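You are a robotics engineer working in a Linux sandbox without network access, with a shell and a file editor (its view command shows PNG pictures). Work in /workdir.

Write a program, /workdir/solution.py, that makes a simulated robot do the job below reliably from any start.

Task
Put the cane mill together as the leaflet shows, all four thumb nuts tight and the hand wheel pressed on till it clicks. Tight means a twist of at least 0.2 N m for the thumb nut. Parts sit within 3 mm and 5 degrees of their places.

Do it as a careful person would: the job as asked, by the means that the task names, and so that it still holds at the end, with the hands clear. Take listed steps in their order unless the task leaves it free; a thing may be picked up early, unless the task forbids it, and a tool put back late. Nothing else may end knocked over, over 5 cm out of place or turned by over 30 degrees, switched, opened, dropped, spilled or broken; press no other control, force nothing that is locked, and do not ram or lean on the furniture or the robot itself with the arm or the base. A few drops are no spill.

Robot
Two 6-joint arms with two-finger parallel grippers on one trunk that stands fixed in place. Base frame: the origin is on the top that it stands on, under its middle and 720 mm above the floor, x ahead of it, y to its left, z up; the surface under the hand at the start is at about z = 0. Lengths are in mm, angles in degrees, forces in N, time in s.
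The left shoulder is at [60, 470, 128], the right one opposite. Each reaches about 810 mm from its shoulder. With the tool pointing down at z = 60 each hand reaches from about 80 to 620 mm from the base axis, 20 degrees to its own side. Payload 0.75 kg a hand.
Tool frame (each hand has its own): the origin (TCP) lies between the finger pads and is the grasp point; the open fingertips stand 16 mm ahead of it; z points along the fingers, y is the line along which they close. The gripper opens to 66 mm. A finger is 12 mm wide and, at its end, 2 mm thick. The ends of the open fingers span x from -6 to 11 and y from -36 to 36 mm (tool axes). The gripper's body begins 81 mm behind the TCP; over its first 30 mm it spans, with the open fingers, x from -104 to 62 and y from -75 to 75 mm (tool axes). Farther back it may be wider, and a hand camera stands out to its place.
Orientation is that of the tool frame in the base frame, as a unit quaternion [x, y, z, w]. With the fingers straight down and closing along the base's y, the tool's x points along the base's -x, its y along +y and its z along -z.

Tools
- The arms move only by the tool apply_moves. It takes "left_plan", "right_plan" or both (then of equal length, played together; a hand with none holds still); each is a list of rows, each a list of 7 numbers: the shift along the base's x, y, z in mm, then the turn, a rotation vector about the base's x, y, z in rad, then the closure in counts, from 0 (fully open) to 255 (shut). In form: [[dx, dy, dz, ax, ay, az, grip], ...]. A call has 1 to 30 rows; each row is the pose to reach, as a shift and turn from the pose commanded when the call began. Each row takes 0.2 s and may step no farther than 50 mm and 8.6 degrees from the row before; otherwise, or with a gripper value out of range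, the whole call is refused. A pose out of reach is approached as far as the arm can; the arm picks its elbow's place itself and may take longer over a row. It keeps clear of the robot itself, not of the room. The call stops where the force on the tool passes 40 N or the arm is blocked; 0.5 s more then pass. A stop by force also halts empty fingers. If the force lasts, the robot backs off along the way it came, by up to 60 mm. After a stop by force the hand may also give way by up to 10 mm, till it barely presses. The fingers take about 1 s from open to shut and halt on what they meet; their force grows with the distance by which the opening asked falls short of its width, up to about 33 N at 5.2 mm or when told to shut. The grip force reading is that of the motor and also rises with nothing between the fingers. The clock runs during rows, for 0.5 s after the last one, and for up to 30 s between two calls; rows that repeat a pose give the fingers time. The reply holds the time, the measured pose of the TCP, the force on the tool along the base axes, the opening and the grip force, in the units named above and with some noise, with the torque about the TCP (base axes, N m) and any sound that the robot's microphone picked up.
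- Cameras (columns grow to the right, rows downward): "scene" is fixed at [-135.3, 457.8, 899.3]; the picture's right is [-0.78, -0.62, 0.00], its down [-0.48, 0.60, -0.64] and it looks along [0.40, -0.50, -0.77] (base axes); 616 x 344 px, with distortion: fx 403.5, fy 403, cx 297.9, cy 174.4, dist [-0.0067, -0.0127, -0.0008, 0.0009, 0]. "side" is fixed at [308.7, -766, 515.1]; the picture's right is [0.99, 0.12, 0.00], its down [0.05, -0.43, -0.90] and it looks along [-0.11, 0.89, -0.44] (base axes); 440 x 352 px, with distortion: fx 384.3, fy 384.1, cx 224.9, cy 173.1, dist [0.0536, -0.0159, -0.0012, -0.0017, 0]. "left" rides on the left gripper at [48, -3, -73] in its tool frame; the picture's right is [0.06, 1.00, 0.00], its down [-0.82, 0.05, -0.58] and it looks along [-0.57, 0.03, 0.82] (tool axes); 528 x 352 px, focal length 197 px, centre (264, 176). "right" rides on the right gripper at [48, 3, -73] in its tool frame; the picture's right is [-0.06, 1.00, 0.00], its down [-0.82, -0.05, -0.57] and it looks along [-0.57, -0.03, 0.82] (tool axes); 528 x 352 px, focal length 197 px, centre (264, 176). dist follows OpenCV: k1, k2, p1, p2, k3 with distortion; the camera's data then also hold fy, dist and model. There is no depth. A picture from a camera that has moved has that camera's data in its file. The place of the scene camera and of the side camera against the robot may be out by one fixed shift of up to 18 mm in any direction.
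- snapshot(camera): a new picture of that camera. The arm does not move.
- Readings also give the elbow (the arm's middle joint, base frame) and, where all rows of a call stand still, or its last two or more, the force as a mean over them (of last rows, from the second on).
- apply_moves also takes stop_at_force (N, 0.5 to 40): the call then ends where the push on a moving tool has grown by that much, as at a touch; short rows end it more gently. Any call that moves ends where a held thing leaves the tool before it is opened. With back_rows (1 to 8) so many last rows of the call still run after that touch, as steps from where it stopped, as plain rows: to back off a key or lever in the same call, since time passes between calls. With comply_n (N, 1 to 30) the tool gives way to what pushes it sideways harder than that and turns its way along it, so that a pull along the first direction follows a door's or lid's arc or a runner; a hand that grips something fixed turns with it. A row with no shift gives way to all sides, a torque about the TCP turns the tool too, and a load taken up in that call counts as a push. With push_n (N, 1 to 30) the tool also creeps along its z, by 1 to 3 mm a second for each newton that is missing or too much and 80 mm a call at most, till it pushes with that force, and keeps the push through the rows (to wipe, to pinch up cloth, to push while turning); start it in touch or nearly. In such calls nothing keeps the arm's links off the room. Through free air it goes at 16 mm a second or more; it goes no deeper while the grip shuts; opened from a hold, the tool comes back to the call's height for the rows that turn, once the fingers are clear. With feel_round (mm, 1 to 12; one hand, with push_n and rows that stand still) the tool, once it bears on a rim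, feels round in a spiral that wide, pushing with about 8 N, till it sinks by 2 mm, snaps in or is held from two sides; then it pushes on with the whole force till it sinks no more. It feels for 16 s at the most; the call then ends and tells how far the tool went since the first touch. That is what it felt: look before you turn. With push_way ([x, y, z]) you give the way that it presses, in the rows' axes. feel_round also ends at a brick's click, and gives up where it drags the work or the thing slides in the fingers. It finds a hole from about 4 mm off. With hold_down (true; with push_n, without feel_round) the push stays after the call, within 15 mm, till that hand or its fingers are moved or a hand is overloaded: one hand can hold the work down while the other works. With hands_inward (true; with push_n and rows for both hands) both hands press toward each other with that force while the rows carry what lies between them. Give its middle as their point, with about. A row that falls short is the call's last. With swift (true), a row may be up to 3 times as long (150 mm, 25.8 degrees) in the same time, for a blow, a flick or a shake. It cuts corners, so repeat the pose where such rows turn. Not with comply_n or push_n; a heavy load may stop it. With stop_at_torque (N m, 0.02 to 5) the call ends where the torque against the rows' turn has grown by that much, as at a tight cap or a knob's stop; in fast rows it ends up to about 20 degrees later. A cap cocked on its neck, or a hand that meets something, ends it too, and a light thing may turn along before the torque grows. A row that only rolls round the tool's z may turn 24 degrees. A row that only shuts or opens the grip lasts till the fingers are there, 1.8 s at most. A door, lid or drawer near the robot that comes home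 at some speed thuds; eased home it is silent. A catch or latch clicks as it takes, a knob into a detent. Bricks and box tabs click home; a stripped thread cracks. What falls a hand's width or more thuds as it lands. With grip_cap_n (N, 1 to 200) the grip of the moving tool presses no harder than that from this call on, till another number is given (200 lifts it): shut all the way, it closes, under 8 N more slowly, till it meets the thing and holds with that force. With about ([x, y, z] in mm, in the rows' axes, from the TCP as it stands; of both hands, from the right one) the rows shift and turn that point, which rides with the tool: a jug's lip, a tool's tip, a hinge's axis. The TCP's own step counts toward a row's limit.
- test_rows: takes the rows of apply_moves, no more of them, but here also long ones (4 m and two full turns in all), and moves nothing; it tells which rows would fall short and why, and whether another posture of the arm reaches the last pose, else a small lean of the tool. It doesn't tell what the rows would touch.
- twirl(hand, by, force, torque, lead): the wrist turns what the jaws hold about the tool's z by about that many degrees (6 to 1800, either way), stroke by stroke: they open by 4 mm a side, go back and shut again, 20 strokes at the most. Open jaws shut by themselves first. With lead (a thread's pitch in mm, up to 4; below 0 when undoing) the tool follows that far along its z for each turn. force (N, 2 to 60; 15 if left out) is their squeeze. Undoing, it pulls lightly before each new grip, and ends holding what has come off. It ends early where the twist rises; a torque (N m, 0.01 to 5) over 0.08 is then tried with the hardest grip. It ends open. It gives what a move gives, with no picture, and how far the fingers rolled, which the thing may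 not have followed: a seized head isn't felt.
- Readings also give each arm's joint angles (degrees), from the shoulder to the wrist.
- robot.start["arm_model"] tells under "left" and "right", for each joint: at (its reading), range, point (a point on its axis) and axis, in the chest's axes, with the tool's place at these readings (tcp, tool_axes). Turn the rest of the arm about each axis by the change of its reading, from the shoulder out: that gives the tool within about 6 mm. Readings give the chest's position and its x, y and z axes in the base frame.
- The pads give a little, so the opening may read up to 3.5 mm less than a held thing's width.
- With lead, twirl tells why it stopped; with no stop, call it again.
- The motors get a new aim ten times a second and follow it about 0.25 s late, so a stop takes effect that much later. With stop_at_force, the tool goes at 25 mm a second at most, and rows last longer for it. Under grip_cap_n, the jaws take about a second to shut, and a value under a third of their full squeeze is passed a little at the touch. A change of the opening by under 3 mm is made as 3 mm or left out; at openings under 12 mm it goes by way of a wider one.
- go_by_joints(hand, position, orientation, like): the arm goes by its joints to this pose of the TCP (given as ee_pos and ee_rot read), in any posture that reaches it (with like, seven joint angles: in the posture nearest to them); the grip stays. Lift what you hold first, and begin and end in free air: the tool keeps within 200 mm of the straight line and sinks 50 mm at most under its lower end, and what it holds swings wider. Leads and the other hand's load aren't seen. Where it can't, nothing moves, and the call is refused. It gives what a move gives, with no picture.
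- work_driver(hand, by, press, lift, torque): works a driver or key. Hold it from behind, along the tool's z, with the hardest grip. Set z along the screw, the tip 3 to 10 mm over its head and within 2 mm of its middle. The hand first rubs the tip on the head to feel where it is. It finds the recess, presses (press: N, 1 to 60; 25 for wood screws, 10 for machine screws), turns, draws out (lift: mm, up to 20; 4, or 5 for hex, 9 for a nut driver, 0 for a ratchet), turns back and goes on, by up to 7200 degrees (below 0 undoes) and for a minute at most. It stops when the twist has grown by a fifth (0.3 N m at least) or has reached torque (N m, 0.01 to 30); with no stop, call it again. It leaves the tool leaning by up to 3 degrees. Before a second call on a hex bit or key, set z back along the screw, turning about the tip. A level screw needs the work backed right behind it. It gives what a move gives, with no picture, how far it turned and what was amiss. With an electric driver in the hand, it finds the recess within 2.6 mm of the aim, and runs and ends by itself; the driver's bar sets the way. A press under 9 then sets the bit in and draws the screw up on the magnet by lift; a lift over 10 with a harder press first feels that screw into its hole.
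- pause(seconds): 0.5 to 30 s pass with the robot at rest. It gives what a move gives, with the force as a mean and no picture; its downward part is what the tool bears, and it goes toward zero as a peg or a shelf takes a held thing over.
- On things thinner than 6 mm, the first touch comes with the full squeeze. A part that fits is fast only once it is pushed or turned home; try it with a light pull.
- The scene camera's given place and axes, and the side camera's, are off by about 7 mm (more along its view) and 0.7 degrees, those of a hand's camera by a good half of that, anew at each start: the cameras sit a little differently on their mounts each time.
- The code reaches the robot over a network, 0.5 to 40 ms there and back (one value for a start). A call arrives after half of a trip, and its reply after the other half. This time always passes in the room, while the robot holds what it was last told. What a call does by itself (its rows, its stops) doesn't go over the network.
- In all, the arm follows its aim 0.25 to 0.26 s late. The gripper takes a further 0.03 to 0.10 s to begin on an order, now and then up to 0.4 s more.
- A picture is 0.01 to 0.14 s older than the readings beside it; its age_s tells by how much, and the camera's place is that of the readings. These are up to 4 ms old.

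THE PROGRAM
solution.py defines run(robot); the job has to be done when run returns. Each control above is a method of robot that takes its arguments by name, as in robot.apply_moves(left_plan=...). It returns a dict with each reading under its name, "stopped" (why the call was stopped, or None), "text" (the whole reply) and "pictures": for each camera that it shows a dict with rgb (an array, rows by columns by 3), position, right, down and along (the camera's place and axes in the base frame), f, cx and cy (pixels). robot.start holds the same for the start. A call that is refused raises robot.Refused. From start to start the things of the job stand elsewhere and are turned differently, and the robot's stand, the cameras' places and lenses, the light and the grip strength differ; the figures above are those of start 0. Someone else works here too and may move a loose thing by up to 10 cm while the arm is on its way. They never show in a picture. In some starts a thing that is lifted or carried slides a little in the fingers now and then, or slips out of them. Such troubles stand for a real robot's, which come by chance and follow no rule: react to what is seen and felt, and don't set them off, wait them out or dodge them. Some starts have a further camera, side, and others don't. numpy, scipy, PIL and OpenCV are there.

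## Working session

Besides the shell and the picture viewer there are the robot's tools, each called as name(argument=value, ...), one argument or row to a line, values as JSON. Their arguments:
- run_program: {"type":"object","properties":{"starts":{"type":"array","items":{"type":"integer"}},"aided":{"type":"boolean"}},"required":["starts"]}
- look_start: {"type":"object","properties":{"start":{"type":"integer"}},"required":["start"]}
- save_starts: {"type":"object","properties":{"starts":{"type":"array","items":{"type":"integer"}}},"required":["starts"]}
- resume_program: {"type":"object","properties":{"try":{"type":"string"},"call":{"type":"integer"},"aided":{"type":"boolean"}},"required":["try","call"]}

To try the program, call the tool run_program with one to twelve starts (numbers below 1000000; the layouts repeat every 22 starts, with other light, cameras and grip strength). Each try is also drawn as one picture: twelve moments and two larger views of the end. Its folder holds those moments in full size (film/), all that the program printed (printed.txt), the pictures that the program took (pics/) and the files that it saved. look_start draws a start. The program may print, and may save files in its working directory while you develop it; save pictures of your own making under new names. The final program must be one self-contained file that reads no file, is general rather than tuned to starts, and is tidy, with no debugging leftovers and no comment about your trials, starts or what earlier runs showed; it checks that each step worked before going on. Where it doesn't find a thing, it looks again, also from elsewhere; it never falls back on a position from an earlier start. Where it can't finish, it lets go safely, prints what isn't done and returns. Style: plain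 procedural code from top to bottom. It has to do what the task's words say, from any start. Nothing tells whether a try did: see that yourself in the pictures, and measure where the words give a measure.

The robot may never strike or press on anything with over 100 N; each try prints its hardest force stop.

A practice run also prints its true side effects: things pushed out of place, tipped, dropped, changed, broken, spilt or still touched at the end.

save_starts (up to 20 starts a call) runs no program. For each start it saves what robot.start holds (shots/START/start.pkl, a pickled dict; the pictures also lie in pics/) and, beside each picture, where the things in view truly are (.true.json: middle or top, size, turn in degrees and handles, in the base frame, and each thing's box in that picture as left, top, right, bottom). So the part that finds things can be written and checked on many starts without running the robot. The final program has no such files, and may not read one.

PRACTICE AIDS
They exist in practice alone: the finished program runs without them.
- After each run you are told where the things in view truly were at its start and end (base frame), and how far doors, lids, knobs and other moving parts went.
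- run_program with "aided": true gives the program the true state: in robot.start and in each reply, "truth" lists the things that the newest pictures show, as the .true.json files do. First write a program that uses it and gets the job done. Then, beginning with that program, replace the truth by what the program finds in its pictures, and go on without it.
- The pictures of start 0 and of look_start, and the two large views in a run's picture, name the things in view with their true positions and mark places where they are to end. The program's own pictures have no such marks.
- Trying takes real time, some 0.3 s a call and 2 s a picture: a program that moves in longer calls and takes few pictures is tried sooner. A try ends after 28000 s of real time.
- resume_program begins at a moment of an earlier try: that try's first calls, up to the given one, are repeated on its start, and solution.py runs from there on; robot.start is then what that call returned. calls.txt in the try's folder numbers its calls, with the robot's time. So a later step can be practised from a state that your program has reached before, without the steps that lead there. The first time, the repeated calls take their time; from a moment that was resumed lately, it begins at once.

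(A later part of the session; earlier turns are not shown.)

```bash
cd /workdir && cat src/d_belief.py src/e_vision.py
```

```text
# ---------------------------------------------------------------- what is known
# Each unknown has six places in the filter's covariance. An arm has four unknowns: the offsets of
# its joints, the set of its base, the seat of its camera, and a slack that fades as it moves.
# A thing has one: its pose on its parent, which is the room (None), the frame or an arm.

world = SimpleNamespace(robot=None, reply=None, arms={}, things=[], frame=None, board=None, views=[], fixtures=[],
                        heard="", covariance=np.zeros((0, 0)), chance=np.random.default_rng(0))
SLACK = spread(0.8, 0.15)
PINCH = np.array([3.3, 0, 10])


def add_unknown(covariance):
    size = len(world.covariance)
    world.covariance = np.pad(world.covariance, (0, 6))
    world.covariance[size:, size:] = covariance
    return slice(size, size + 6)


def forget(slot, covariance):
    world.covariance[slot], world.covariance[:, slot] = 0, 0
    world.covariance[slot, slot] = covariance


def loosen(thing, covariance):
    world.covariance[thing.slot, thing.slot] += covariance


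def need(condition, trouble):
    if not condition:
        raise RuntimeError(trouble)


def tool_reading(reply, hand):
    return pose(reply[hand + "_ee_pos"], Rotation.from_quat(reply[hand + "_ee_rot"]).as_matrix())


def camera_reading(picture):
    u, _, v = np.linalg.svd(np.column_stack([picture["right"], picture["down"], picture["along"]]))
    return pose(picture["position"], u @ v)


def add_arm(hand, start):
    reading = tool_reading(start, hand)
    world.arms[hand] = SimpleNamespace(
        hand=hand, reading=reading, opening=start[hand + "_gripper_width"], grip=0,
        aimed=reading[:3, :3], lead=np.zeros(6),
        offsets=np.zeros(6), offsets_slot=add_unknown(np.diag(np.radians([1.0, 1.5, 2.0, 3.0, 3.0, 3.0]) ** 2)),
        base=pose(SHOULDER[hand]), base_slot=add_unknown(spread(3.0, 0.5)),
        slack=np.zeros(6), slack_slot=add_unknown(SLACK),
        mount=inverse(reading) @ camera_reading(start["pictures"][hand]), mount_slot=add_unknown(spread(4.0, 0.5)))


def add_thing(kind, at, covariance):
    thing = SimpleNamespace(kind=kind, shape=CLOSE_SHAPES[kind], parent=None, local=at, slot=add_unknown(covariance),
                            seen=None, lost=False)
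    world.things.append(thing)
    return thing


def known_things():
    """The things that aren't lost, nor on a lost frame."""
    return [thing for thing in world.things if not thing.lost and not getattr(thing.parent, "lost", False)]


def is_arm(node):
    return hasattr(node, "hand")


def take_readings(reply):
    world.reply = reply
    for hand, arm in world.arms.items():
        reading = tool_reading(reply, hand)
        mm, degrees = apart(arm.reading, reading)
        kept = np.exp(-mm / 150 - degrees / 60)
        arm.reading, arm.opening, arm.slack = reading, reply[hand + "_gripper_width"], arm.slack * kept
        world.covariance[arm.slack_slot] *= kept
        world.covariance[:, arm.slack_slot] *= kept
        world.covariance[arm.slack_slot, arm.slack_slot] += (1 - kept ** 2) * SLACK


def true_chain(arm, joints):
    """As chain, with the arm's errors."""
    footing = arm.base @ pose(-SHOULDER[arm.hand])
    tool, points, axes = chain(arm.hand, joints + arm.offsets)
    return nudge(footing @ tool, arm.slack), place(footing, points), axes @ footing[:3, :3].T


def joints_now(arm):
    return joints_for(arm.hand, arm.reading)


def joints_at(arm, tools):
    """The joint readings at which the tool truly has this pose, or each of these."""
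    tools = np.array(tools)
    tools[..., :3, 3] -= arm.slack[:3]
    tools[..., :3, :3] = turn(-arm.slack[3:]) @ tools[..., :3, :3]
    return joints_for(arm.hand, pose(SHOULDER[arm.hand]) @ inverse(arm.base) @ tools) - arm.offsets


def where(node):
    """The true pose of a thing, or of an arm's tool."""
    if node is None:
        return np.eye(4)
    if is_arm(node):
        return true_chain(node, joints_now(node))[0]
    return where(node.parent) @ node.local


def attach(thing, parent, covariance):
    thing.local, thing.parent = inverse(where(parent)) @ where(thing), parent
    forget(thing.slot, covariance)


def lever(point, pivot, axes=np.eye(3)):
    """Carries a step about the pivot, given in these axes, over to the point."""
    return np.block([[axes, np.cross(axes.T, point - pivot).T], [np.zeros((3, 3)), axes]])


def square_in_grip(thing, mm, degrees):
    """The pads hold a thing square and midway between them; it may slide and turn along them by about so much."""
    ideal = inverse(thing.grip.at)
    free = lever(ideal[:3, 3], PINCH)[:, [0, 2, 3, 4]] * [mm, mm, thing.grip.skew[1, 2], np.radians(degrees)]
    if thing.kind not in ("pan", "block", "saddle"):
        free = np.column_stack([free, np.r_[0, 0, 0, np.radians(degrees) * ideal[:3, 2]]])
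    weights = np.array([1, 1, 1, 30, 30, 30])
    step = free @ np.linalg.lstsq(free * weights[:, None], gap(ideal, thing.local) * weights, rcond=None)[0]
    thing.local = nudge(ideal, step)
    tilt = lever(thing.local[:3, 3], PINCH)
    forget(thing.slot, free @ free.T + tilt @ spread(0.4, [0.3, 0.3, 0.7]) @ tilt.T)


def sway(node, point):
    """The step of a point that rides on the node, for a change in each unknown."""
    if node is None:
        return np.zeros((6, len(world.covariance)))
    if not is_arm(node):
        out = sway(node.parent, point)
        out[:, node.slot] = lever(point, where(node)[:3, 3], where(node.parent)[:3, :3])
        return out
    out = sway(None, point)
    tool, points, axes = true_chain(node, joints_now(node))
    out[:, node.offsets_slot] = np.vstack([np.cross(axes, point - points).T, axes.T])
    out[:, node.base_slot] = lever(point, node.base[:3, 3])
    out[:, node.slack_slot] = lever(point, tool[:3, 3])
    return out


def sway_seen(arm, node):
    """As sway, for the node's origin and as the arm's camera sees it."""
    point, tool = where(node)[:3, 3], where(arm)
    out = sway(node, point) - sway(arm, point)
    out[:, arm.mount_slot] = -lever(point, (tool @ arm.mount)[:3, 3], tool[:3, :3])
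    return out


def correct(change):
    for arm in world.arms.values():
        arm.offsets, arm.slack = arm.offsets + change[arm.offsets_slot], arm.slack + change[arm.slack_slot]
        arm.base, arm.mount = nudge(arm.base, change[arm.base_slot]), nudge(arm.mount, change[arm.mount_slot])
    for thing in world.things:
        thing.local = nudge(thing.local, change[thing.slot])


def fuse(arm, node, match):
    """Takes in that the arm's camera saw the node as the match tells."""
    in_camera, change = inverse(where(arm) @ arm.mount) @ match.unbiased, np.zeros(len(world.covariance))
    for _ in range(3):
        effect = sway_seen(arm, node)
        missed = gap(where(node), where(arm) @ arm.mount @ in_camera) + effect @ change
        linked = world.covariance @ effect.T
        gain = linked @ np.linalg.solve(np.eye(6) + match.weight @ effect @ linked, match.weight)
        correct(gain @ missed - change)
        change = gain @ missed
    world.covariance -= gain @ linked.T
    world.covariance = (world.covariance + world.covariance.T) / 2
# ---------------------------------------------------------------- matching shapes with pictures

def make_view(arm, picture):
    rgb = np.asarray(picture["rgb"])
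    lab = cv2.cvtColor(cv2.GaussianBlur(rgb.astype("f4"), (0, 0), 0.6) / 255, cv2.COLOR_RGB2Lab)
    weighted = lab * np.float32([1.0, 1.3, 1.3])
    view = SimpleNamespace(arm=arm, joints=joints_now(arm), at=where(arm) @ arm.mount,
                           focal=picture["f"], size=np.array(rgb.shape[1::-1]),
                           centre=np.array([picture["cx"], picture["cy"]]) - 0.5,
                           dx=cv2.Scharr(weighted, -1, 1, 0, scale=1 / 32),
                           dy=cv2.Scharr(weighted, -1, 0, 1, scale=1 / 32),
                           colours=colour_maps(lab), fingers=np.zeros(rgb.shape[:2], bool))
    view.edge_maps = edge_maps(view)
    return view


def colour_maps(lab):
    """For each material, how much each pixel looks like it. The wood in the picture sets the scale."""
    light = lab[..., 0]
    red, yellow = lab[..., 1] / (light + 16), lab[..., 2] / (light + 16)
    wood = yellow[(yellow > 0.15) & (yellow < 0.45) & (red > -0.05) & (red < 0.2) & (light > 40)]
    yellow = yellow / (np.median(wood) if len(wood) > 500 else 0.28)
    grey, glare = abs(red) < 0.09, 0.5 * (light > 96)
    maps = {"green": red < -0.17, "red": red > 0.27, "brass": np.maximum((yellow > 1.5) & (abs(red) < 0.25), glare),
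            "steel": grey & (yellow < 0.5) & (light > 22),
            "nylon": (grey & (light > 45)) * np.interp(yellow, [0.45, 0.6, 0.8, 0.9], [1, 0.4, 0.4, 0])}
    return {colour: values.astype("f2") for colour, values in maps.items()}


def silhouette(view, pieces, at):
    """The pixels that these convex pieces cover, and a few more around them."""
    mask = np.zeros(view.size[::-1], "u1")
    for points in pieces:
        points = place(at, points[place(inverse(view.at) @ at, points)[:, 2] > 4])
        if len(points):
            cv2.fillConvexPoly(mask, cv2.convexHull(project(view, points).round().astype("i4")), 1)
    return cv2.dilate(mask, np.ones((7, 7))) > 0


def edge_maps(view):
    """For eight directions, how near each pixel is to an edge across that direction."""
    maps = []
    for angle in np.arange(8) * np.pi / 8:
        cos, sin = np.float32(np.cos(angle)), np.float32(np.sin(angle))
        across = np.linalg.norm(cos * view.dx + sin * view.dy, axis=2)
        along = np.linalg.norm(cos * view.dy - sin * view.dx, axis=2)
        edge = np.maximum(across - 1.5 * along, 0) ** 2
        edge = cv2.GaussianBlur(cv2.dilate(edge / (edge + 9), np.ones((3, 3))), (0, 0), 1.6)
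        maps.append(edge - 0.7 * cv2.blur(edge, (31, 31)))
    return np.array(maps, "f2")


def project(view, points):
    seen = place(inverse(view.at), points)
    return seen[..., :2] / np.maximum(seen[..., 2:], 1) * view.focal + view.centre


def pixel_of(view, pixels):
    """Row and column indices for pixels, kept within the picture."""
    pixels = np.clip(pixels, 0, view.size - 1).round().astype(int)
    return pixels[..., 1], pixels[..., 0]


def edge_score(view, pixels, normals):
    """For each set of pixels, how well it lies on edges with these normals."""
    directions = np.round(np.arctan2(normals[:, 1], normals[:, 0]) * 8 / np.pi).astype(int) % 8
    return view.edge_maps[(directions, *pixel_of(view, pixels))].mean(axis=-1, dtype="f4")


def in_sight(view, points, blinds):
    """Which points are in the picture and behind neither the fingers nor one of the (shape, pose) blinds."""
    pixels = project(view, points)
    free = ((pixels > 3) & (pixels < view.size - 4)).all(axis=1) & ~view.fingers[pixel_of(view, pixels)]
    free &= (points - view.at[:3, 3]) @ view.at[:3, 2] > 15
    for shape, at in blinds:
        if free.any():
            free[free] = ~shadowed(shape, at, view.at[:3, 3], points[free])
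    return free


def edges_in_sight(view, shape, at, blinds):
    """The shape's visible edge points, in its own axes, and their edges' normals in the picture."""
    points, tangents, radii = shape.edges[:, :3], shape.edges[:, 3:6], shape.edges[:, 6:]
    sight = place(inverse(at), view.at[:3, 3]) - points
    square = sight - tangents * (sight * tangents).sum(axis=1, keepdims=True)
    sine = np.minimum(abs(radii) / (np.linalg.norm(square, axis=1, keepdims=True) + 1e-9), 1)
    toward, end_on = unit(square), abs((unit(sight) * tangents).sum(axis=1)) >= 0.96
    points = points + radii * np.sqrt(1 - sine ** 2) * np.cross(tangents, toward) + abs(radii) * sine * toward
    keep = in_sight(view, place(at, points), [(shape, at)] + blinds) & ~end_on
    keep[keep] = ~shadowed(shape, at, view.at[:3, 3], place(at, points[keep] + 9 * unit(sight[keep])), 0.4)
    run = unit(project(view, place(at, points[keep] + tangents[keep])) - project(view, place(at, points[keep])))
    return points[keep], run[:, ::-1] * [-1, 1]


def slopes(view, at, points, normals):
    """How far each point moves along its normal in the picture, for a step of the pose."""
    seen = place(inverse(view.at) @ at, points)
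    pull = np.column_stack([normals, -(normals * seen[:, :2]).sum(axis=1) / seen[:, 2]]) * view.focal / seen[:, 2:]
    pull = pull @ view.at[:3, :3].T
    return np.hstack([pull, np.cross(points @ at[:3, :3].T, pull)])


def edges_across(view, pixels, normals, reach):
    """Offsets and strengths of the picture's edges along each normal."""
    offsets, runs = np.arange(-reach, reach + 0.1, 0.5), normals[:, ::-1] * [1, -1]
    spots = (pixels[:, None] + offsets[:, None] * normals[:, None]).astype("f4")
    dx, dy = [sum(cv2.remap(image, spots + np.float32(side * runs[:, None]), None, cv2.INTER_LINEAR)
                  for side in (-1, 0, 1)) / 3 for image in (view.dx, view.dy)]
    across = np.linalg.norm(dx * normals[:, None, :1] + dy * normals[:, None, 1:], axis=2)
    along = np.linalg.norm(dx * runs[:, None, :1] + dy * runs[:, None, 1:], axis=2)
    before, here, after = across[:, :-2], across[:, 1:-1], across[:, 2:]
    peak = (here > before) & (here >= after) & (along[:, 1:-1] < 0.6 * here)
    offsets = offsets[1:-1] + peak * 0.25 * (before - after) / np.minimum(before - 2 * here + after, -1e-6)
    return offsets, peak * here ** 2 / (here ** 2 + 2.0 ** 2) * (1 + here / 40)


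def refine(view, shape, at, blinds, expected, covariance, blur):
    """Draws the shape onto the nearest edges, from a blur of that many pixels down to a sharp match."""
    prior = np.linalg.inv(covariance)
    for width in (blur, 1.0):
        points, normals = edges_in_sight(view, shape, at, blinds)
        if len(points) < 10:
            return SimpleNamespace(at=at, count=0, quality=0.0, merit=0.0)
        pixels = project(view, place(at, points))
        offsets, strengths = edges_across(view, pixels, normals, np.ceil(2.5 * width))
        for sigma in np.geomspace(width, max(0.7, width / 3), 7):
            misses = offsets - ((project(view, place(at, points)) - pixels) * normals).sum(axis=1, keepdims=True)
            shares = strengths * np.exp(-0.5 * (misses / sigma) ** 2)
            support = shares.sum(axis=1)
            misses, trust = (shares * misses).sum(axis=1) / (support + 1e-9), support / (support + 0.25)
            slope = slopes(view, at, points, normals)
            weighted = slope.T * trust / max(sigma, 0.7) ** 2 * 40 / (40 + 0.3 * len(points))
            weight, pull = weighted @ slope, weighted @ misses
            at = nudge(at, np.linalg.solve(weight + prior, 1.4 * pull + prior @ gap(at, expected)))
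    strayed = gap(expected, at)
    unbiased = nudge(at, np.linalg.solve(weight + 1e-3 * prior, prior @ strayed))
    return SimpleNamespace(at=at, unbiased=unbiased, weight=weight, count=len(points), quality=trust.mean(),
                           merit=(trust - 0.3).sum() - 0.3 * strayed @ prior @ strayed)


def match_shape(view, shape, expected, covariance, blinds):
    """The best match of a shape that is near the expected pose, as near as the covariance tells."""
    points, normals = edges_in_sight(view, shape, expected, blinds)
    if len(points) < 10:
        return SimpleNamespace(at=expected, count=0, quality=0.0, merit=0.0)
    slope = slopes(view, expected, points, normals)
    doubt = np.sqrt(((slope @ covariance) * slope).sum(axis=1).mean())
    starts = [expected]
    if doubt > 1.5:
        some = slice(None, None, 1 + len(points) // 200)
        steps = world.chance.multivariate_normal(np.zeros(6), 1.5 * covariance, int(min(40 * doubt ** 2, 4000)))
        moved = (points[some] @ expected[:3, :3].T) @ turn(steps[:, 3:]).transpose(0, 2, 1)
        pixels = project(view, moved + (expected[:3, 3] + steps[:, :3])[:, None])
        scores = edge_score(view, pixels, normals[some])
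        for _ in range(2 if doubt < 4 else 5):
            best = scores.argmax()
            starts.append(nudge(expected, steps[best]))
            scores[np.linalg.norm(pixels - pixels[best], axis=2).mean(axis=1) < 3] = -1
    blur = np.clip(doubt, 1.2, 3.0)
    return max((refine(view, shape, at, blinds, expected, covariance, blur) for at in starts), key=lambda m: m.merit)
```

```bash
cd /workdir && cat src/f_look.py src/g_move.py
```

```text
# ---------------------------------------------------------------- looking and searching

def turned(rolls, pitches, yaws):
    return [spin(Z, yaw) @ spin(Y, pitch) @ spin(X, roll)
            for roll, pitch, yaw in itertools.product(rolls, pitches, yaws)]


ROUND, TIPS = ("short roller", "long roller", "nut", "wheel"), (0, -20, 20)
# The ways in which each kind of thing is laid out, and those in which it may lie after a fall.
LAID = {kind: turned([0], [0], range(-90, 90, 6)) for kind in COLOURS}
LAID["nut"], LAID["wheel"] = [np.eye(4)], turned([0], [0], range(0, 360, 12))
LAID["short roller"] = LAID["long roller"] = turned([-90], [0], range(0, 360, 6))
FALLEN = {kind: turned(TIPS, TIPS, range(-90, 90, 10)) for kind in ("frame", "pan", "cover")}
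FALLEN["wheel"] = turned(TIPS, TIPS, range(0, 360, 12))
FALLEN["nut"] = turned((0, 180), [0], [0]) + turned((45, 90), [0], range(0, 360, 15))
FALLEN["short roller"] = FALLEN["long roller"] = turned((-105, -90, -75), [0], range(0, 360, 6))
FALLEN["block"] = turned(range(-60, 91, 30), TIPS, range(0, 180, 10)) + turned([0], [90], range(0, 180, 15))
FALLEN["saddle"] = turned(range(0, 360, 30), TIPS, range(0, 180, 10)) + turned([0], [90], range(0, 360, 15))


def blinds_for(node, arm):
    """All that may hide the node from the arm's camera, as (shape, pose) pairs."""
    others = [other for other in world.arms.values() if other is not arm]
    return ([(thing.shape, where(thing)) for thing in known_things() if thing is not node and thing is not world.board]
            + [(gripper_shape(round(other.opening)), where(other)) for other in others])


def colour_share(view, kind, at, blinds):
    """How much of what shows of a thing at that pose has the thing's colour."""
    points = place(at, SHAPES[kind].core)
    points = points[in_sight(view, points, blinds)]
    if kind not in COLOURS or len(points) < 5:
        return 1.0
    return view.colours[COLOURS[kind]][pixel_of(view, project(view, points))].mean(dtype="f4")


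def match_known(view, arm, node, shape, blinds):
    effect = sway_seen(arm, node)
    return match_shape(view, shape, where(node), effect @ world.covariance @ effect.T + spread(0.3, 0.1), blinds)


def sight(view, arm, thing):
    """The match of a thing in the view; its seen is None where too little shows to tell."""
    blinds = blinds_for(thing, arm)
    match = match_known(view, arm, thing, thing.shape, blinds)
    match.seen = None
    if match.count >= min(18 if thing.parent is arm else 40, 0.35 * len(thing.shape.edges)):
        coloured = (thing.parent is arm or thing is world.frame
                    or colour_share(view, thing.kind, match.at, blinds) > 0.25)
        match.seen = bool(match.quality > (0.64 if not coloured else 0.36 if "roller" in thing.kind else 0.48))
    return match


def sight_shifted(view, arm, thing):
    """As sight, for a thing that may have slid a little; what is known of it is loosened only if that helps."""
    match, before = sight(view, arm, thing), (thing.local, world.covariance.copy())
    if match.seen is not None and match.quality < 0.62:
        if thing.parent is arm:
            square_in_grip(thing, 6.0, 12.0)
        else:
            loosen(thing, spread([2, 2, 7], 3) if thing.parent else resting_doubt(thing.kind, 7, 5))
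        wider = sight(view, arm, thing)
        if wider.seen and wider.quality > match.quality + 0.07:
            return wider
        thing.local, world.covariance = before
    return match


def look(arm, *watched):
    """Takes a picture and brings the places of all things in it up to date.

    The frame, what is held and the watched things are also sought round their places.
    Afterwards each thing's seen is True, False if it isn't where it should be, or None if it can't be told.
    """
    view = make_view(arm, world.robot.snapshot(camera=arm.hand)["pictures"][arm.hand])
    if arm.opening > 60:
        match = match_known(view, arm, arm, finger_outline(arm.opening), [])
        if match.quality > 0.55:
            fuse(arm, arm, match)
    view.at = where(arm) @ arm.mount
    fingers = finger_solids(arm.opening, -1) + finger_solids(arm.opening, 1)
    view.fingers = silhouette(view, [points for _, points in fingers], where(arm))
    for thing in world.things:
        thing.seen = None
    for thing in known_things():
        if thing.kind not in ("frame", "board") and apart(view.at, where(thing))[0] > 380:
            continue
        if thing.parent is arm:
            square_in_grip(thing, 2.0, 3.0)
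        may_slide = thing.parent is arm or any(thing is other for other in (world.frame, *watched))
        match = (sight_shifted if may_slide else sight)(view, arm, thing)
        thing.seen = match.seen
        if thing.seen:
            match.weight *= 0.08 if "roller" in thing.kind else 1.0
            fuse(arm, thing, match)
            view.at = where(arm) @ arm.mount
    world.views = world.views[-13:] + [view]
    return view


def floor_under(points):
    """The height of the table, the board or the frame's base under each point."""
    heights, tops = np.full(len(points), 0.0 if world.board else BOARD_TOP), {"board": 0, "frame": BASE_TOP}
    for thing in [thing for thing in known_things() if thing.kind in tops]:
        within = (abs(place(inverse(where(thing)), points)[:, :2]) < thing.shape.high[:2]).all(axis=1)
        heights = np.maximum(heights, within * (BOARD_TOP + tops[thing.kind]))
    return heights


def hover(shape, at):
    """How far a shape at that pose is clear of the floor under its middle."""
    return place(at, shape.skin)[:, 2].min() - floor_under(place(at, [shape.middle]))[0]


def on_floor(shape, way):
    """The shape turned that way, with its middle over the origin and its lowest point at the origin's height."""
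    return shift(*-place(way, shape.middle)[:2], -place(way, shape.skin)[:, 2].min()) @ way


def painted(views, maps, points):
    """The mean of the views' maps where they show the points; less where they only show them from afar."""
    total, weights = 0.0, 1 / 400 ** 2
    for view, values in zip(views, maps):
        pixels = project(view, points)
        index = pixel_of(view, pixels)
        weight = ((pixels > 0) & (pixels < view.size - 1)).all(axis=-1) & ~view.fingers[index]
        weight = weight / ((points - view.at[:3, 3]) ** 2).sum(axis=-1)
        total, weights = total + weight * values[index], weights + weight
    return total / weights


def best_views(views, shape, at, blinds):
    """The views that show a shape at that pose, the nearest and most complete first."""
    shown = [in_sight(view, place(at, shape.core), blinds).mean() for view in views]
    order = np.argsort([-share ** 2 / apart(view.at, at)[0] for share, view in zip(shown, views)])
    return [views[index] for index in order if shown[index] > 0.3]


def colour_patches(kind, views, maps, most):
    """Patches of floor, as arrays of spots, over which the views show the colour of this kind."""
    grid = np.stack(np.meshgrid(np.arange(-90, 420, 3.0), np.arange(-420, 420, 3.0), [0.0]), axis=-1)[:, :, 0]
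    spots, radius = grid.reshape(-1, 3), SHAPES[kind].radius
    spots[:, 2] = floor_under(spots)
    blobs = painted(views, [values ** 2 for values in maps], grid + (28 if kind == "block" else 12) * Z)
    for foot, size in ((SHOULDER["left"], 135), (SHOULDER["right"], 135), (np.zeros(3), 60)):
        blobs[np.linalg.norm((grid - foot)[..., :2], axis=-1) < size] = 0
    middles, surrounds = [cv2.GaussianBlur(blobs, (0, 0), size) for size in (min(radius / 9, 8), radius / 3)]
    blobs = (middles - 0.7 * surrounds).ravel()
    least, patches = max(0.3, 1.8 * blobs.max()) / most, []
    while blobs.max() > least and len(patches) < most:
        distances = np.linalg.norm((spots - spots[blobs.argmax()])[:, :2], axis=1)
        patches.append(spots[distances < 0.45 * radius + 10])
        blobs[distances < 0.6 * radius + 10] = 0
    return patches


def likely_poses(kind, views, known, blinds, ways, lifts, most):
    """Poses at which a thing of this kind would cover its colour and lie on edges, the best first."""
    shape, colour = SHAPES[kind], COLOURS[kind]
    maps = [view.colours[colour].copy() for view in views]
    for (view, values), thing in itertools.product(zip(views, maps), known):
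        if COLOURS.get(thing.kind) == colour or {COLOURS.get(thing.kind), colour} == {"steel", "nylon"}:
            values[silhouette(view, thing.shape.pieces, where(thing))] = 0
    found = []
    for patch in colour_patches(kind, views, maps, most)[:5 if len(lifts) > 1 else most]:
        middle, spots = np.median(patch, axis=0), np.vstack([patch + lift * Z for lift in lifts])
        near = best_views(views, shape, pose(middle) @ on_floor(shape, ways[0]), blinds)[:2]
        for at in [on_floor(shape, way) for way in ways if near]:
            scores = np.zeros(len(spots))
            for view in near:
                points, normals = edges_in_sight(view, shape, pose(middle) @ at, [])
                some = slice(None, None, 1 + len(points) // 90)
                if len(points) >= 10:
                    pixels = project(view, spots[:, None] + place(at, points[some]))
                    scores += edge_score(view, pixels, normals[some]) / len(near)
            top = np.argsort(-scores)[:8]
            shares = painted(views, maps, spots[top, None] + place(at, shape.core)).mean(axis=1)
            found += [(scores[index] * min(share, 0.5), pose(spots[index]) @ at)
                      for index, share in zip(top, shares) if share > 0.2]
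    chosen = []
    for _, at in sorted(found, key=lambda pair: -pair[0])[:300]:
        if all(np.linalg.norm(place(at, shape.core) - place(other, shape.core), axis=1).mean() > 9 for other in chosen):
            chosen.append(at)
    return chosen[:most]


def search(kind, views, known, most=6, fallen=False, doubt=spread([3, 3, 2], [1, 1, 5])):
    """The best place for a thing of this kind that none of the known things takes, or None."""
    shape, blinds = SHAPES[kind], [(thing.shape, where(thing)) for thing in known if thing.kind != "board"]
    ways, lifts, best = (FALLEN if fallen else LAID)[kind], (0, 10, 20) if fallen else (0,), None
    for at in likely_poses(kind, views, known, blinds, ways, lifts, most):
        covariance, matches = doubt + fallen * spread([0, 0, 4], [9, 9, 0]), []
        for view in best_views(views, shape, at, blinds)[:3]:
            match = match_shape(view, shape, at, covariance + spread(1.0, 0.3), blinds)
            if match.count:
                matches.append(match)
                at, covariance = match.at, np.linalg.inv(np.linalg.inv(covariance) + 0.05 * match.weight)
        if matches and all(room_between((shape, shift(0, 0, 3) @ at), blind, 0.0) > -1.9 for blind in blinds):
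            quality = np.average([match.quality for match in matches], weights=[match.count for match in matches])
            quality -= fallen * 0.05 * max(-hover(shape, at) - 2, 0)
            if quality > (0.42 if "roller" in kind else 0.52) and (best is None or quality > best.quality):
                best = SimpleNamespace(at=at, quality=quality, match=matches[0])
    return best


def resting_doubt(kind, mm, degrees):
    height, tilt = (1.5, 1.5) if "roller" in kind else (0.2, 0.1)
    return spread([mm, mm, height], [tilt, tilt, degrees])


def settled(kind, at):
    """The pose laid flat on the floor, on the side that is most nearly down. A roller stays as it is."""
    if "roller" in kind:
        return at
    up = at[2, :3] * [1, 1, 0] if kind in ROUND and abs(at[2, 2]) < 0.6 else at[2, :3] * (abs(at[2, :3]) > 0.57)
    at = nudge(at, np.r_[0, 0, 0, np.cross(at[:3, :3] @ unit(up), Z)])
    return shift(0, 0, -hover(SHAPES[kind], at)) @ at
# ---------------------------------------------------------------- moving

FOREARM_SHAPE = make_shape([rod(34, -FOREARM, 20)])
TABLE = make_shape([box((-200, 800), 800, -8, 0)])
TRUNK = make_shape([rod(52, 0, 62), rod(36, 62, 100), prism(circle(28, 100), circle(28, 500, -150))])
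LEAFLET = make_shape([box((378, 600), (-260, 300), 0, 205),
                      prism(oblong((382, 600), (-225, 265), 200), oblong((478, 600), (-225, 265), 470))])
CRADLE = make_shape([box(23, 20, 0, 12)])


def arm_bodies(arm, joints, opening):
    """The gripper and the forearm as (shape, pose) pairs."""
    tool, points, axes = true_chain(arm, joints)
    forearm = pose(points[3], np.column_stack([np.cross(axes[4], axes[3]), axes[4], axes[3]]))
    return [(gripper_shape(round(opening)), tool), (FOREARM_SHAPE, forearm)]


def held_by(arm):
    return [thing for thing in world.things if thing.parent is arm]


def free_arms():
    return [arm for arm in world.arms.values() if not held_by(arm)]


def obstacles(arm=None, but=None):
    """What stands in the way, as (shape, pose) pairs; for an arm, the other arm too."""
    bodies = [(shape, np.eye(4)) for shape in (TABLE, TRUNK, LEAFLET)] + world.fixtures
    bodies += [(thing.shape, where(thing)) for thing in world.things if thing is not but and not is_arm(thing.parent)]
    for other in world.arms.values():
        if arm is not None and other is not arm:
            bodies += arm_bodies(other, joints_now(other), other.opening)
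    return bodies


def rooms(bodies, others, enough):
    """The free distance from the bodies to each of the others, up to enough."""
    out = np.full(len(others), float(enough))
    middles = np.array([place(at, shape.middle) for shape, at in others])
    radii = np.array([shape.radius for shape, _ in others])
    for shape, at in bodies:
        within = place(inverse(at), middles)
        outside = np.linalg.norm(within - np.clip(within, shape.low, shape.high), axis=1)
        for index in np.flatnonzero(outside < radii + enough):
            out[index] = room_between((shape, at), others[index], out[index])
    return out


def call(name, **arguments):
    """Calls a control of the robot. A stop that wasn't asked for is a trouble."""
    reply = getattr(world.robot, name)(**arguments)
    take_readings(reply)
    world.heard += reply["text"].partition("heard:")[2].partition("\n")[0]
    moved = [arm for hand, arm in world.arms.items() if hand + "_plan" in arguments or hand == arguments.get("hand")]
    stopped = reply["stopped"] or ("a pose is out of reach" if "out of reach" in reply["text"] else "")
    for arm in moved:
        if stopped or name == "go_by_joints":
            arm.aimed, arm.lead = arm.reading[:3, :3], np.zeros(6)
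        for thing in held_by(arm):
            if arm.grip == 255 and ("left the tool" in stopped or arm.opening < 0.3 * thing.grip.width):
                attach(thing, None, spread(10, 10))
                thing.lost = True
                need(False, f"the {thing.kind} slipped out of the fingers")
    need(not stopped or "asked" in stopped, stopped)
    return reply


def friction_play(arm):
    """How far each joint's aim has to lead before the joint follows."""
    reach = np.linalg.norm((arm.reading[:3, 3] - SHOULDER[arm.hand])[:2])
    return np.radians([0.3, reach / 600, 0.2 + reach / 1200, 0.05, 0.17, 0.25])


def follow(arm, path, lead=1.0, **options):
    """Plays joint angles from the present ones on, leading the friction by that share of it."""
    play, before, leads = lead * friction_play(arm), joints_now(arm), [arm.lead]
    for change in np.diff(path, axis=0):
        leads.append(np.clip(leads[-1] + 10 * change, -play, play))
    aim = pose(chain(arm.hand, path[0] + arm.lead)[0][:3, 3], arm.aimed)
    sag = joints_for(arm.hand, aim) - path[0] - arm.lead
    led = np.clip(path + sag + leads, -JOINT_LIMITS, JOINT_LIMITS)
    aims = [aim] + [chain(arm.hand, joints)[0] for joints in led[1:]]
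    for first in range(0, len(aims) - 1, 30):
        rows = [[*gap(aims[first], later), arm.grip] for later in aims[first + 1:first + 31]]
        if call("apply_moves", **{arm.hand + "_plan": rows}, **options)["stopped"]:
            return
        arm.aimed = aims[first + len(rows)][:3, :3]
    moved = joints_now(arm) - before
    arm.lead = np.clip(leads[-1] + (3 * moved if "push_n" in options else path[-1] - path[0] - moved), -play, play)


def aim_afresh(arm):
    """Commands the present pose outright, so that the rows that follow start from a known one."""
    call("go_by_joints", hand=arm.hand, position=arm.reading[:3, 3].tolist(),
         orientation=Rotation.from_matrix(arm.reading[:3, :3]).as_quat().tolist(),
         like=world.reply[arm.hand + "_joint angles"])


def roll(arm, degrees, advance=0.0, pace=20.0, **options):
    """Turns the last joint alone, pace degrees a row, and advances along its axis. Tells whether it got there."""
    axis, count = arm.aimed[:, 2], 1 + int(abs(degrees) / pace)
    rows = [[*(share * advance * axis), *(share * np.radians(degrees) * axis), arm.grip]
            for share in np.arange(1, count + 1) / count]
    stopped = call("apply_moves", **{arm.hand + "_plan": rows}, **options)["stopped"]
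    if not stopped:
        arm.aimed = turn(np.radians(degrees) * axis) @ arm.aimed
        arm.lead[5] = np.sign(degrees) * friction_play(arm)[5]
    return not stopped


def glide(arm, goal, pace=12.0, dwell=0, **options):
    """Moves the tool straight to a pose, pace mm a row, and dwells there for so many rows."""
    start = where(arm)
    mm, degrees = apart(start, goal)
    shares = np.r_[np.linspace(0, 1, 2 + int(max(mm / pace, degrees / 4))), np.ones(dwell)]
    follow(arm, joints_at(arm, [nudge(start, share * gap(start, goal)) for share in shares]), **options)


def home_in(arm, goal, mm, degrees=1.5, tries=8, point=(0, 0, 0)):
    """Repeats what is left of the way, as the soft joints stop short, until a point of the tool is there."""
    for _ in range(tries):
        off = np.linalg.norm(place(where(arm), point) - place(goal, point))
        if off < mm and apart(where(arm), goal)[1] < degrees:
            return True
        glide(arm, goal)
        need(np.linalg.norm(force_on(arm)) < 26, "the hand meets something")
    return False


def as_read(arm, way):
    """A true direction at the tool, as the arm's readings have it."""
    return unit(chain(arm.hand, joints_at(arm, pose(20 * way) @ where(arm)))[0][:3, 3] - arm.reading[:3, 3])


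def press(arm, goal, way, force, dwell=0):
    """Glides to the goal while pushing that way with that force."""
    glide(arm, goal, dwell=dwell, push_n=force, push_way=as_read(arm, way).tolist())


def force_on(arm):
    return np.array(world.reply[arm.hand + "_wrist_force"])


def bear(*pushes):
    """For each (arm, force) pair, shifts the arm's aim a little, so that it pushes more nearly with that force."""
    call("apply_moves", **{arm.hand + "_plan": [[*(0.3 * (force + force_on(arm))), 0, 0, 0, arm.grip]]
                           for arm, force in pushes})


def retreat(arm, away, start=None):
    """Backs the tool off in a straight line from its pose or from start, with care at first, as far as it reaches."""
    start, length = where(arm) if start is None else start, np.linalg.norm(away)
    for mm in [mm for mm in (7, 18, 45, 80, 120, 160) if mm < length] + [length]:
        goal = pose(mm * unit(away)) @ start
        if joints_at(arm, goal)[2] > np.radians(25):
            glide(arm, goal)


def set_opening(arm, opening):
    arm.grip = 255 if opening == 0 else int(np.clip((66 - opening) / 0.257, 0, 255))
    follow(arm, np.array([joints_now(arm)] * 2), lead=0.2)


def joint_path(arm, corners):
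    """Joint angles along straight runs between the corners, eased at both ends, one for each row."""
    fine = np.vstack([np.linspace(a, b, 12)[:-1] for a, b in zip(corners, corners[1:])] + corners[-1:])
    tools = [chain(arm.hand, joints)[0] for joints in fine]
    rows = np.cumsum([0] + [np.max(np.array(apart(a, b)) / [28, 6.5]) + 1e-6 for a, b in zip(tools, tools[1:])])
    shares = np.linspace(0, 1, int(1.25 * rows[-1]) + 3)
    marks = rows[-1] * (shares - 0.2 * np.sin(2 * np.pi * shares) / (2 * np.pi))
    return np.column_stack([np.interp(marks, rows, angles) for angles in fine.T])


def detours(hand, start, end):
    """Lists of corners from start to end: straight for the tool, for the joints, raised, then at random."""
    raised, begun = np.radians([0, -1, 0, 0, 1, 0]), start + 0.04 * (end - start)
    tool, goal = chain(hand, start)[0], chain(hand, end)[0]
    straight = joints_for(hand, np.array([nudge(tool, share * gap(tool, goal)) for share in np.linspace(0, 1, 11)]))
    if abs(np.diff(straight, axis=0)).max() < 0.45:
        yield list(straight)
    yield [start, end]
    for first, last in sorted(itertools.product((0, 8, 16, 28), repeat=2), key=sum)[1:]:
        yield [start, begun + first * raised, end + last * raised, end]
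    for _ in range(400):
        scatter = np.radians(world.chance.normal(0, [8, 12, 12, 5, 12, 30], (2, 6)))
        yield [start, begun + 12 * raised + scatter[0], end + 12 * raised + scatter[1], end]


def travel(arm, goal, margin=22.0):
    """Takes the tool, and what it holds, to a pose along a path with room around it."""
    others, loads = obstacles(arm), held_by(arm)

    def room(joints):
        bodies = arm_bodies(arm, joints, arm.opening)
        tool = bodies[0][1]
        off_shoulder = min(np.linalg.norm((tool[:3, 3] - SHOULDER[arm.hand])[:2]) - 165, margin)
        return np.r_[rooms(bodies + [(load.shape, tool @ load.local) for load in loads], others, margin), off_shoulder]

    start, end = joints_now(arm), joints_at(arm, goal)
    needed = np.minimum(room(start), room(end)) - 3
    strained = min(strain(arm.hand, np.array([start, end])).max(), 4)
    for count, corners in enumerate(detours(arm.hand, start, end)):
        if any(strain(arm.hand, corner) > strained + 0.3 + count / 100 for corner in corners[1:-1]):
            continue
        path = joint_path(arm, corners)
        order = world.chance.permutation(2 * len(path) - 1)
        if all((room((path[index // 2] + path[(index + 1) // 2]) / 2) >= needed).all() for index in order):
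            return follow(arm, path)
    raise RuntimeError(f"the {arm.hand} hand finds no free path")


def rest_pose(arm):
    return shift(210, SIDE[arm.hand] * 380, 230) @ DOWN


def park(arm):
    if apart(where(arm), rest_pose(arm))[0] > 40:
        travel(arm, rest_pose(arm))


def use(arm):
    """Gets the other arm out of the way."""
    for other in world.arms.values():
        if other is not arm:
            park(other)
```

```bash
cd /workdir && cat src/h_plan.py src/i_find.py
```

```text
# ---------------------------------------------------------------- choosing grips

ABOVE = 50.0


def grips_at(points, facings, leans, width, pinch=PINCH):
    """Tool poses in a part's axes that pinch it at the points; the first point and no lean cost least."""
    return [SimpleNamespace(at=pose(point) @ facing @ spin(Y, lean) @ inverse(pose(pinch)), width=width,
                            opening=width + 20, skew=np.eye(4),
                            cost=min(lean / 22, 2, key=abs) ** 2 + np.linalg.norm(np.subtract(point, points[0])) / 25)
            for point, facing, lean in itertools.product(points, facings, leans)]


def skewed(grips, sides=(0, -1, 1)):
    """The grips, also begun wide open and to one side, or tipped sideways; the shutting fingers right the part."""
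    return [SimpleNamespace(at=grip.at, width=grip.width, opening=66 if side else grip.width + 15,
                            cost=grip.cost + 5 * abs(side) + 7 * abs(tip),
                            skew=pose(PINCH) @ spin(X, 12 * tip) @ pose(side * (28 - grip.width / 2) * Y - PINCH))
            for grip, side, tip in itertools.product(grips, sides, (0, -1, 1))]


def from_above(every, first=0):
    return [spin(Z, yaw) @ DOWN for yaw in range(first, 360, every)]


def along_bar(z, farthest=20):
    return [(x, 0, z) for x in sorted(range(-farthest, farthest + 1, 10), key=abs)]


def across_bar(height):
    """Grips on a bar's top and bottom faces, between its notch and its holes."""
    points = [(x, y, height / 2) for x in (15, -15) for y in (3.5, -3.5)]
    return grips_at(points, [spin(X, 90), spin(X, -90)], ALL_ROUND, height)


def round_roller(leans):
    facings = [spin(Z, yaw) @ spin(Y, 90) @ spin(Z, flip) for yaw in range(0, 360, 9) for flip in (0, 180)]
    return grips_at([(0, 0, z) for z in (5, -3, 12, -11)], facings, leans, 37.8, PINCH + 1.5 * Z)


LEANS, STEEP_LEANS, ALL_ROUND = range(-32, 33, 8), range(-56, 57, 8), range(-176, 180, 8)
GRIPS = {
    "pan": [grip for x, y in itertools.product((-57.3, 57.3), (0, -9, 9))
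            for grip in grips_at([(x, y, 17.5)], from_above(180, 90), (-5, 0, 5), 1.5)],
    "short roller": round_roller((-20, -10, -5, 0, 5, 10, 20)),
    "block": grips_at(along_bar(31), from_above(180), LEANS, 16),
    "saddle": grips_at(along_bar(16), from_above(180), LEANS, 16),
    "cover": grips_at([(0, 0, 12.5)], from_above(30), LEANS, 16.7),
    "nut": grips_at([(0, 0, 10.5)], from_above(20), LEANS, 25.7),
    "wheel": grips_at([(0, 0, 19)], from_above(18), (0,), 27.8),
}
# Grips that only serve to get a part out of a tight spot, or to right it.
SPARE_GRIPS = {
    "pan": skewed([grip for x, y in itertools.product((0, -20, 20, -40, 40), (-28.7, 28.7))
                   for grip in grips_at([(x, y, 17.5)], from_above(180), range(-45, 46, 15), 1.5)]
                  + GRIPS["pan"], (0,)),
    "short roller": round_roller((-54, -42, -30, 30, 42, 54)),
    "block": grips_at(along_bar(31, 30) + along_bar(11, 30), from_above(180), ALL_ROUND, 16) + across_bar(42.3),
    "saddle": skewed(grips_at(along_bar(19, 30), from_above(180), STEEP_LEANS, 16))
    + grips_at(along_bar(10, 30), from_above(180), ALL_ROUND, 16) + across_bar(24),
    "cover": skewed(grips_at([(0, 0, 12.5)], from_above(30), STEEP_LEANS, 16.7)),
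    "nut": skewed(grips_at([(0, 0, 13)], from_above(12), STEEP_LEANS, 25.7))
    + grips_at([(0, 0, 9)], from_above(12), ALL_ROUND, 25.7, PINCH + 2.5 * Z),
    "wheel": grips_at([(0, 0, 19)], from_above(18), STEEP_LEANS, 27.8),
}
GRIPS["long roller"], SPARE_GRIPS["long roller"] = GRIPS["short roller"], SPARE_GRIPS["short roller"]
# The ways in which a part that has fallen over can be stood on the way to righting it.
ON_END = {kind: turned([0], (90, -90), range(0, 360, 30)) for kind in ("block", "saddle")}
ON_END["nut"] = [way @ spin(Z, angle) for way in turned([90], [0], range(0, 360, 30)) for angle in range(0, 360, 36)]


def strain_along(arm, tools, away):
    """The strain of reaching each of the tool poses from that far away."""
    tilt = np.degrees(np.arccos(np.clip(-tools[..., 2, 2], -1, 1))) if away[2] > 1 else 0
    return sum(strain(arm.hand, joints_at(arm, at)) for at in (tools, pose(away) @ tools)) / 2 + (tilt / 30) ** 2


def clearances(arm, tool, away, opening, others):
    """How close the arm comes to each of the others on that way to a pose, up to 12 mm."""
    free = np.full(len(others), 12.0)
    for share in (0, 0.2, 0.5, 1):
        if free.min() > -2:
            bodies = arm_bodies(arm, joints_at(arm, pose(share * away) @ tool), opening)
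            free = np.minimum(free, rooms(bodies, others, 12))
    return free


def crowding(arm, tool, away, opening, others):
    """A cost for small clearances; infinite if the arm would touch."""
    free = clearances(arm, tool, away, opening, others)
    return np.inf if free.min() < 1 else ((12 - free) ** 2).sum() / 30


def taking(arm, thing, start, grip, others):
    """As crowding, for coming down to the thing; it must also have room to follow the shutting fingers."""
    tool = start @ grip.at @ grip.skew
    dragged = shift(0, 0, 8) @ tool @ inverse(grip.at)
    if abs(grip.skew[1, 3]) > 5 and rooms([(thing.shape, dragged)], others, 1).min() < 0:
        return np.inf
    return crowding(arm, tool, ABOVE * Z, grip.opening, others + [(thing.shape, start)])


def lifting_costs(starts, grips):
    """The cost of each hand, grip and start, before obstacles are counted."""
    tools = np.array(starts) @ np.array([grip.at @ grip.skew for grip in grips])[:, None]
    strains = np.array([strain_along(arm, tools, ABOVE * Z) for arm in world.arms.values()])
    return strains + [[grip.cost] for grip in grips]


def placing_costs(goals, grips, away):
    """The same for each hand, grip and goal."""
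    tools = np.array(goals) @ np.array([grip.at for grip in grips])[:, None]
    return np.array([strain_along(arm, tools, away) for arm in world.arms.values()])


def cheapest(costs):
    """The indices of the finite costs, the lowest first."""
    return zip(*np.unravel_index(np.argsort(costs, axis=None)[:np.isfinite(costs).sum()], costs.shape))


def plan_carry(thing, start, goals, grips, away):
    """The best hand, grip and goal for taking the thing from start to a goal, or None."""
    costs, others = lifting_costs([start], grips) + placing_costs(goals, grips, away), obstacles(but=thing)
    best, lifting = None, {}
    for count, (hand, which, goal) in enumerate(cheapest(costs)):
        arm, grip, cost = world.arms[HANDS[hand]], grips[which], costs[hand, which, goal]
        if count > (150 if best else 1500) or best and cost >= best.cost - 0.3:
            break
        if (hand, which) not in lifting:
            lifting[hand, which] = taking(arm, thing, start, grip, others)
        cost += lifting[hand, which]
        if cost < (best.cost if best else np.inf):
            cost += crowding(arm, goals[goal] @ grip.at, away, grip.width + 6, others)
        if cost < (best.cost if best else np.inf):
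            best = SimpleNamespace(arm=arm, grip=grip, goal=goals[goal], cost=cost)
    return best


def with_room(grips, costs, crowded):
    """The cheapest few of the grips that aren't too crowded."""
    found = {}
    for hand, which, spot in itertools.islice(cheapest(costs), 6000):
        arm, grip = world.arms[HANDS[hand]], grips[which]
        if len(found) < 120 and which not in found and np.isfinite(crowded(arm, grip, spot)):
            found[which] = grip
    return list(found.values())


def downward(grips, *pose_lists):
    """The grips in which the fingers point fairly well down at some pose of each list."""
    ups = [np.array(poses)[:, 2, :3] for poses in pose_lists]
    return [grip for grip in grips if all((up @ grip.at[:3, 2]).min() < -0.5 for up in ups)]


def free_spots(thing, ways, most):
    """Poses on the board, turned in one of these ways, that have room around them."""
    board, others, ways = where(world.board), obstacles(but=thing), [on_floor(thing.shape, way) for way in ways]
    spots = [board @ shift(x, y, 0) for x in range(-90, 91, 20) for y in range(-240, 241, 20)
             if abs(y) > 100 or x < -30]
    spots = world.chance.permutation([spot @ way for spot in spots for way in ways])
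    return list(itertools.islice((spot for spot in spots
                                  if rooms([(thing.shape, shift(0, 0, 8) @ spot)], others, 7.5).min() > 7), most))


def plan_stopover(thing, spots, goals, grips, away):
    """A plan for putting the thing down at a spot from which one of the grips can take it to a goal, or None."""
    start, others = where(thing), obstacles(but=thing)
    firsts = spots and downward(GRIPS[thing.kind] + SPARE_GRIPS[thing.kind], [start], spots)
    firsts = firsts and with_room(firsts, lifting_costs([start], firsts),
                                  lambda arm, grip, _: taking(arm, thing, start, grip, others))
    seconds = firsts and with_room(grips, placing_costs(goals, grips, away), lambda arm, grip, goal: crowding(
        arm, goals[goal] @ grip.at, away, grip.width + 6, others))
    if not seconds:
        return None
    thither = lifting_costs([start], firsts) + placing_costs(spots, firsts, ABOVE * Z)
    onward = lifting_costs(spots, seconds) + placing_costs(goals, seconds, away).min(axis=2, keepdims=True)
    costs = thither.min(axis=(0, 1)) + onward.min(axis=(0, 1)) + [apart(spot, start)[0] / 400 for spot in spots]
    best = None
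    for count, (index,) in enumerate(cheapest(costs)):
        if best and (count > 25 or costs[index] >= best.cost - 1):
            break
        first = plan_carry(thing, start, [spots[index]], firsts, ABOVE * Z)
        second = first and plan_carry(thing, spots[index], goals, seconds, away)
        if second and (best is None or first.cost + second.cost < best.cost):
            best, first.cost = first, first.cost + second.cost
    return best


def plan_shifting(thing, goals, away):
    """A plan for putting the thing down upright at a better spot; failing that, on end, to be righted from there."""
    spots = free_spots(thing, [spin(Z, yaw) @ LAID[thing.kind][0] for yaw in range(0, 360, 45)], 500)
    plan = plan_stopover(thing, spots, goals, GRIPS[thing.kind], away)
    if plan is None and spots and thing.kind in ON_END:
        grips = downward(SPARE_GRIPS[thing.kind], ON_END[thing.kind], spots)
        plan = plan_stopover(thing, free_spots(thing, ON_END[thing.kind], 500), spots[:60], grips, ABOVE * Z)
    return plan
# ---------------------------------------------------------------- finding the parts

KIT = ("wheel", "cover", "saddle", "saddle", "nut", "nut", "nut", "nut", "pan", "short roller", "short roller",
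       "block", "block")
VIEWPOINTS = ((200, 170, 230, -65, 10), (290, 170, 210, -120, 5), (230, 270, 140, -85, 0),
              (185, 240, 150, 0, -14), (210, 190, 150, 80, -5), (190, 90, 225, -15, -14), (200, 190, 190, -165, 0))


def viewpoint(arm, x, y, z, yaw, pitch):
    side = SIDE[arm.hand]
    return shift(x, side * y, z) @ spin(Z, side * yaw) @ spin(Y, -pitch) @ DOWN


def find_frame(arm, view):
    found = search("frame", [view], [], doubt=spread([8, 8, 10], [3, 3, 7]))
    if found:
        world.frame = add_thing("frame", settled("frame", found.at), resting_doubt("frame", 30, 10))
        fuse(arm, world.frame, found.match)
        world.board = add_thing("board", where(world.frame) @ shift(-45, 0, 0), spread([8, 8, 0.05], [0.02, 0.02, 1.5]))


def look_around(scatter):
    """Each free hand looks over its half of the board, from the viewpoints or scattered about them."""
    for arm in free_arms():
        use(arm)
        set_opening(arm, 66)
        for spot in VIEWPOINTS:
            tool = viewpoint(arm, *(spot + scatter * world.chance.uniform([-25, -10, 0, -30, -5], [10, 40, 25, 30, 5])))
            if np.isfinite(strain(arm.hand, joints_at(arm, tool)) + crowding(arm, tool, Z, 66, obstacles(arm))):
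                travel(arm, tool)
                view = look(arm)
                if world.frame is None:
                    find_frame(arm, view)


def look_over(point, count, *sought):
    """Looks down at a point from that many sides, or until the sought things are seen."""
    tools = np.array([grip.at for height in (130, 180, 230)
                      for grip in grips_at([point], from_above(30), range(-45, 46, 15), 66, (0, 0, height))])
    arms, others = free_arms(), obstacles()
    distances = np.linalg.norm(tools[:, :3, 3] - point, axis=1)
    costs = np.array([strain_along(arm, tools, 10 * Z) for arm in arms]) + distances / 50
    while count and np.isfinite(costs.min()):
        hand, index = np.unravel_index(costs.argmin(), costs.shape)
        costs[hand, index] = np.inf
        if crowding(arms[hand], tools[index], 10 * Z, 66, others) == 0:
            use(arms[hand])
            travel(arms[hand], tools[index])
            set_opening(arms[hand], 66)
            look(arms[hand], *(thing for thing in world.things if thing.parent is None))
            alike = np.maximum(tools[:, :3, 0] @ tools[index, :3, 0], 0)
            costs += 3 * alike + 2 * (np.arange(len(arms)) != hand)[:, None]
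            count = 0 if sought and all(thing.seen for thing in sought) else count - 1


def fresh(views):
    """The views, with their places worked out from what is now known of the arms."""
    for view in views:
        view.at = true_chain(view.arm, view.joints)[0] @ view.arm.mount
    return views


def locate(kind):
    """The resting pose of a thing of this kind that isn't known yet. Looks again until it shows."""
    for scatter in (0.5, 1, 1, None):
        found = search(kind, fresh(world.views), world.things) or search(kind, world.views, world.things, 20)
        if found:
            return settled(kind, found.at)
        need(scatter, f"the {kind} is nowhere to be seen")
        look_around(scatter)


def search_anyhow(kind):
    """As search, in all recent views and for a thing that may have fallen; others may have been knocked aside."""
    views, known = fresh(world.views), [thing for thing in known_things() if thing.parent or thing.seen is not False]
    laid = search(kind, views, known, 12)
    fallen = None if laid and laid.quality > 0.78 else search(kind, views, known, 10, fallen=True)
    return fallen if not laid or fallen and fallen.quality > laid.quality + 0.03 else laid


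def seek(kind, point):
    """The pose of a thing that isn't known, seen from close by. Begins at the point, and looks farther if need be."""
    for scatter in (0, 0.5, 1, 1):
        world.views = []
        look_over(point * [1, 1, 0] + BOARD_TOP * Z, 3)
        found = search_anyhow(kind)
        if found and np.linalg.norm((found.at[:3, 3] - point)[:2]) < 80:
            return found.at
        if not found:
            look_around(scatter)
            found = search_anyhow(kind)
        point = found.at[:3, 3] if found else point
    raise RuntimeError(f"the {kind} is nowhere to be seen")


def find_again(thing):
    """Finds a thing that has slipped or been moved, however it lies."""
    thing.parent, thing.local = None, settled(thing.kind, where(thing))
    at = seek(thing.kind, thing.local[:3, 3])
    flat = settled(thing.kind, at)
    rests = "roller" not in thing.kind and (np.array(apart(at, flat)) < [5, 35 / np.sqrt(thing.shape.radius)]).all()
    thing.local, thing.lost = flat if rests else at, False
    forget(thing.slot, resting_doubt(thing.kind, 3, 3) if rests else spread(3, 3))
    if thing.kind == "short roller":
        tell_rollers_apart(0.25)


def tell_rollers_apart(margin):
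    """Of two loose rollers, the long one is the one with more steel beyond its short end."""
    rollers = {thing.kind: thing for thing in world.things if "roller" in thing.kind and thing.parent is None}
    steel, stub = [view.colours["steel"] for view in world.views], np.outer(range(-76, -55, 2), Z)
    shown = {kind: painted(world.views, steel, place(where(roller), stub)).mean() for kind, roller in rollers.items()}
    if len(rollers) == 2 and shown["short roller"] > shown["long roller"] + margin:
        short, long = rollers["short roller"], rollers["long roller"]
        short.local, short.slot, long.local, long.slot = long.local, long.slot, short.local, short.slot


def survey():
    """Finds the frame and the parts that aren't known yet."""
    for scatter in (0, 1, 1):
        if world.frame is None:
            look_around(scatter)
    need(world.frame, "the frame is nowhere to be seen")
    for kind in KIT[len(world.things) - 2:]:
        add_thing(kind, locate(kind), resting_doubt(kind, 2, 2))
    rollers = [thing for thing in world.things if thing.kind == "short roller"]
    rollers[0].kind, rollers[0].shape = "long roller", SHAPES["long roller"]
    tell_rollers_apart(0)
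    for roller in rollers:
        world.fixtures.append((CRADLE, pose([*where(roller)[:2, 3], BOARD_TOP], where(world.board)[:3, :3])))
```

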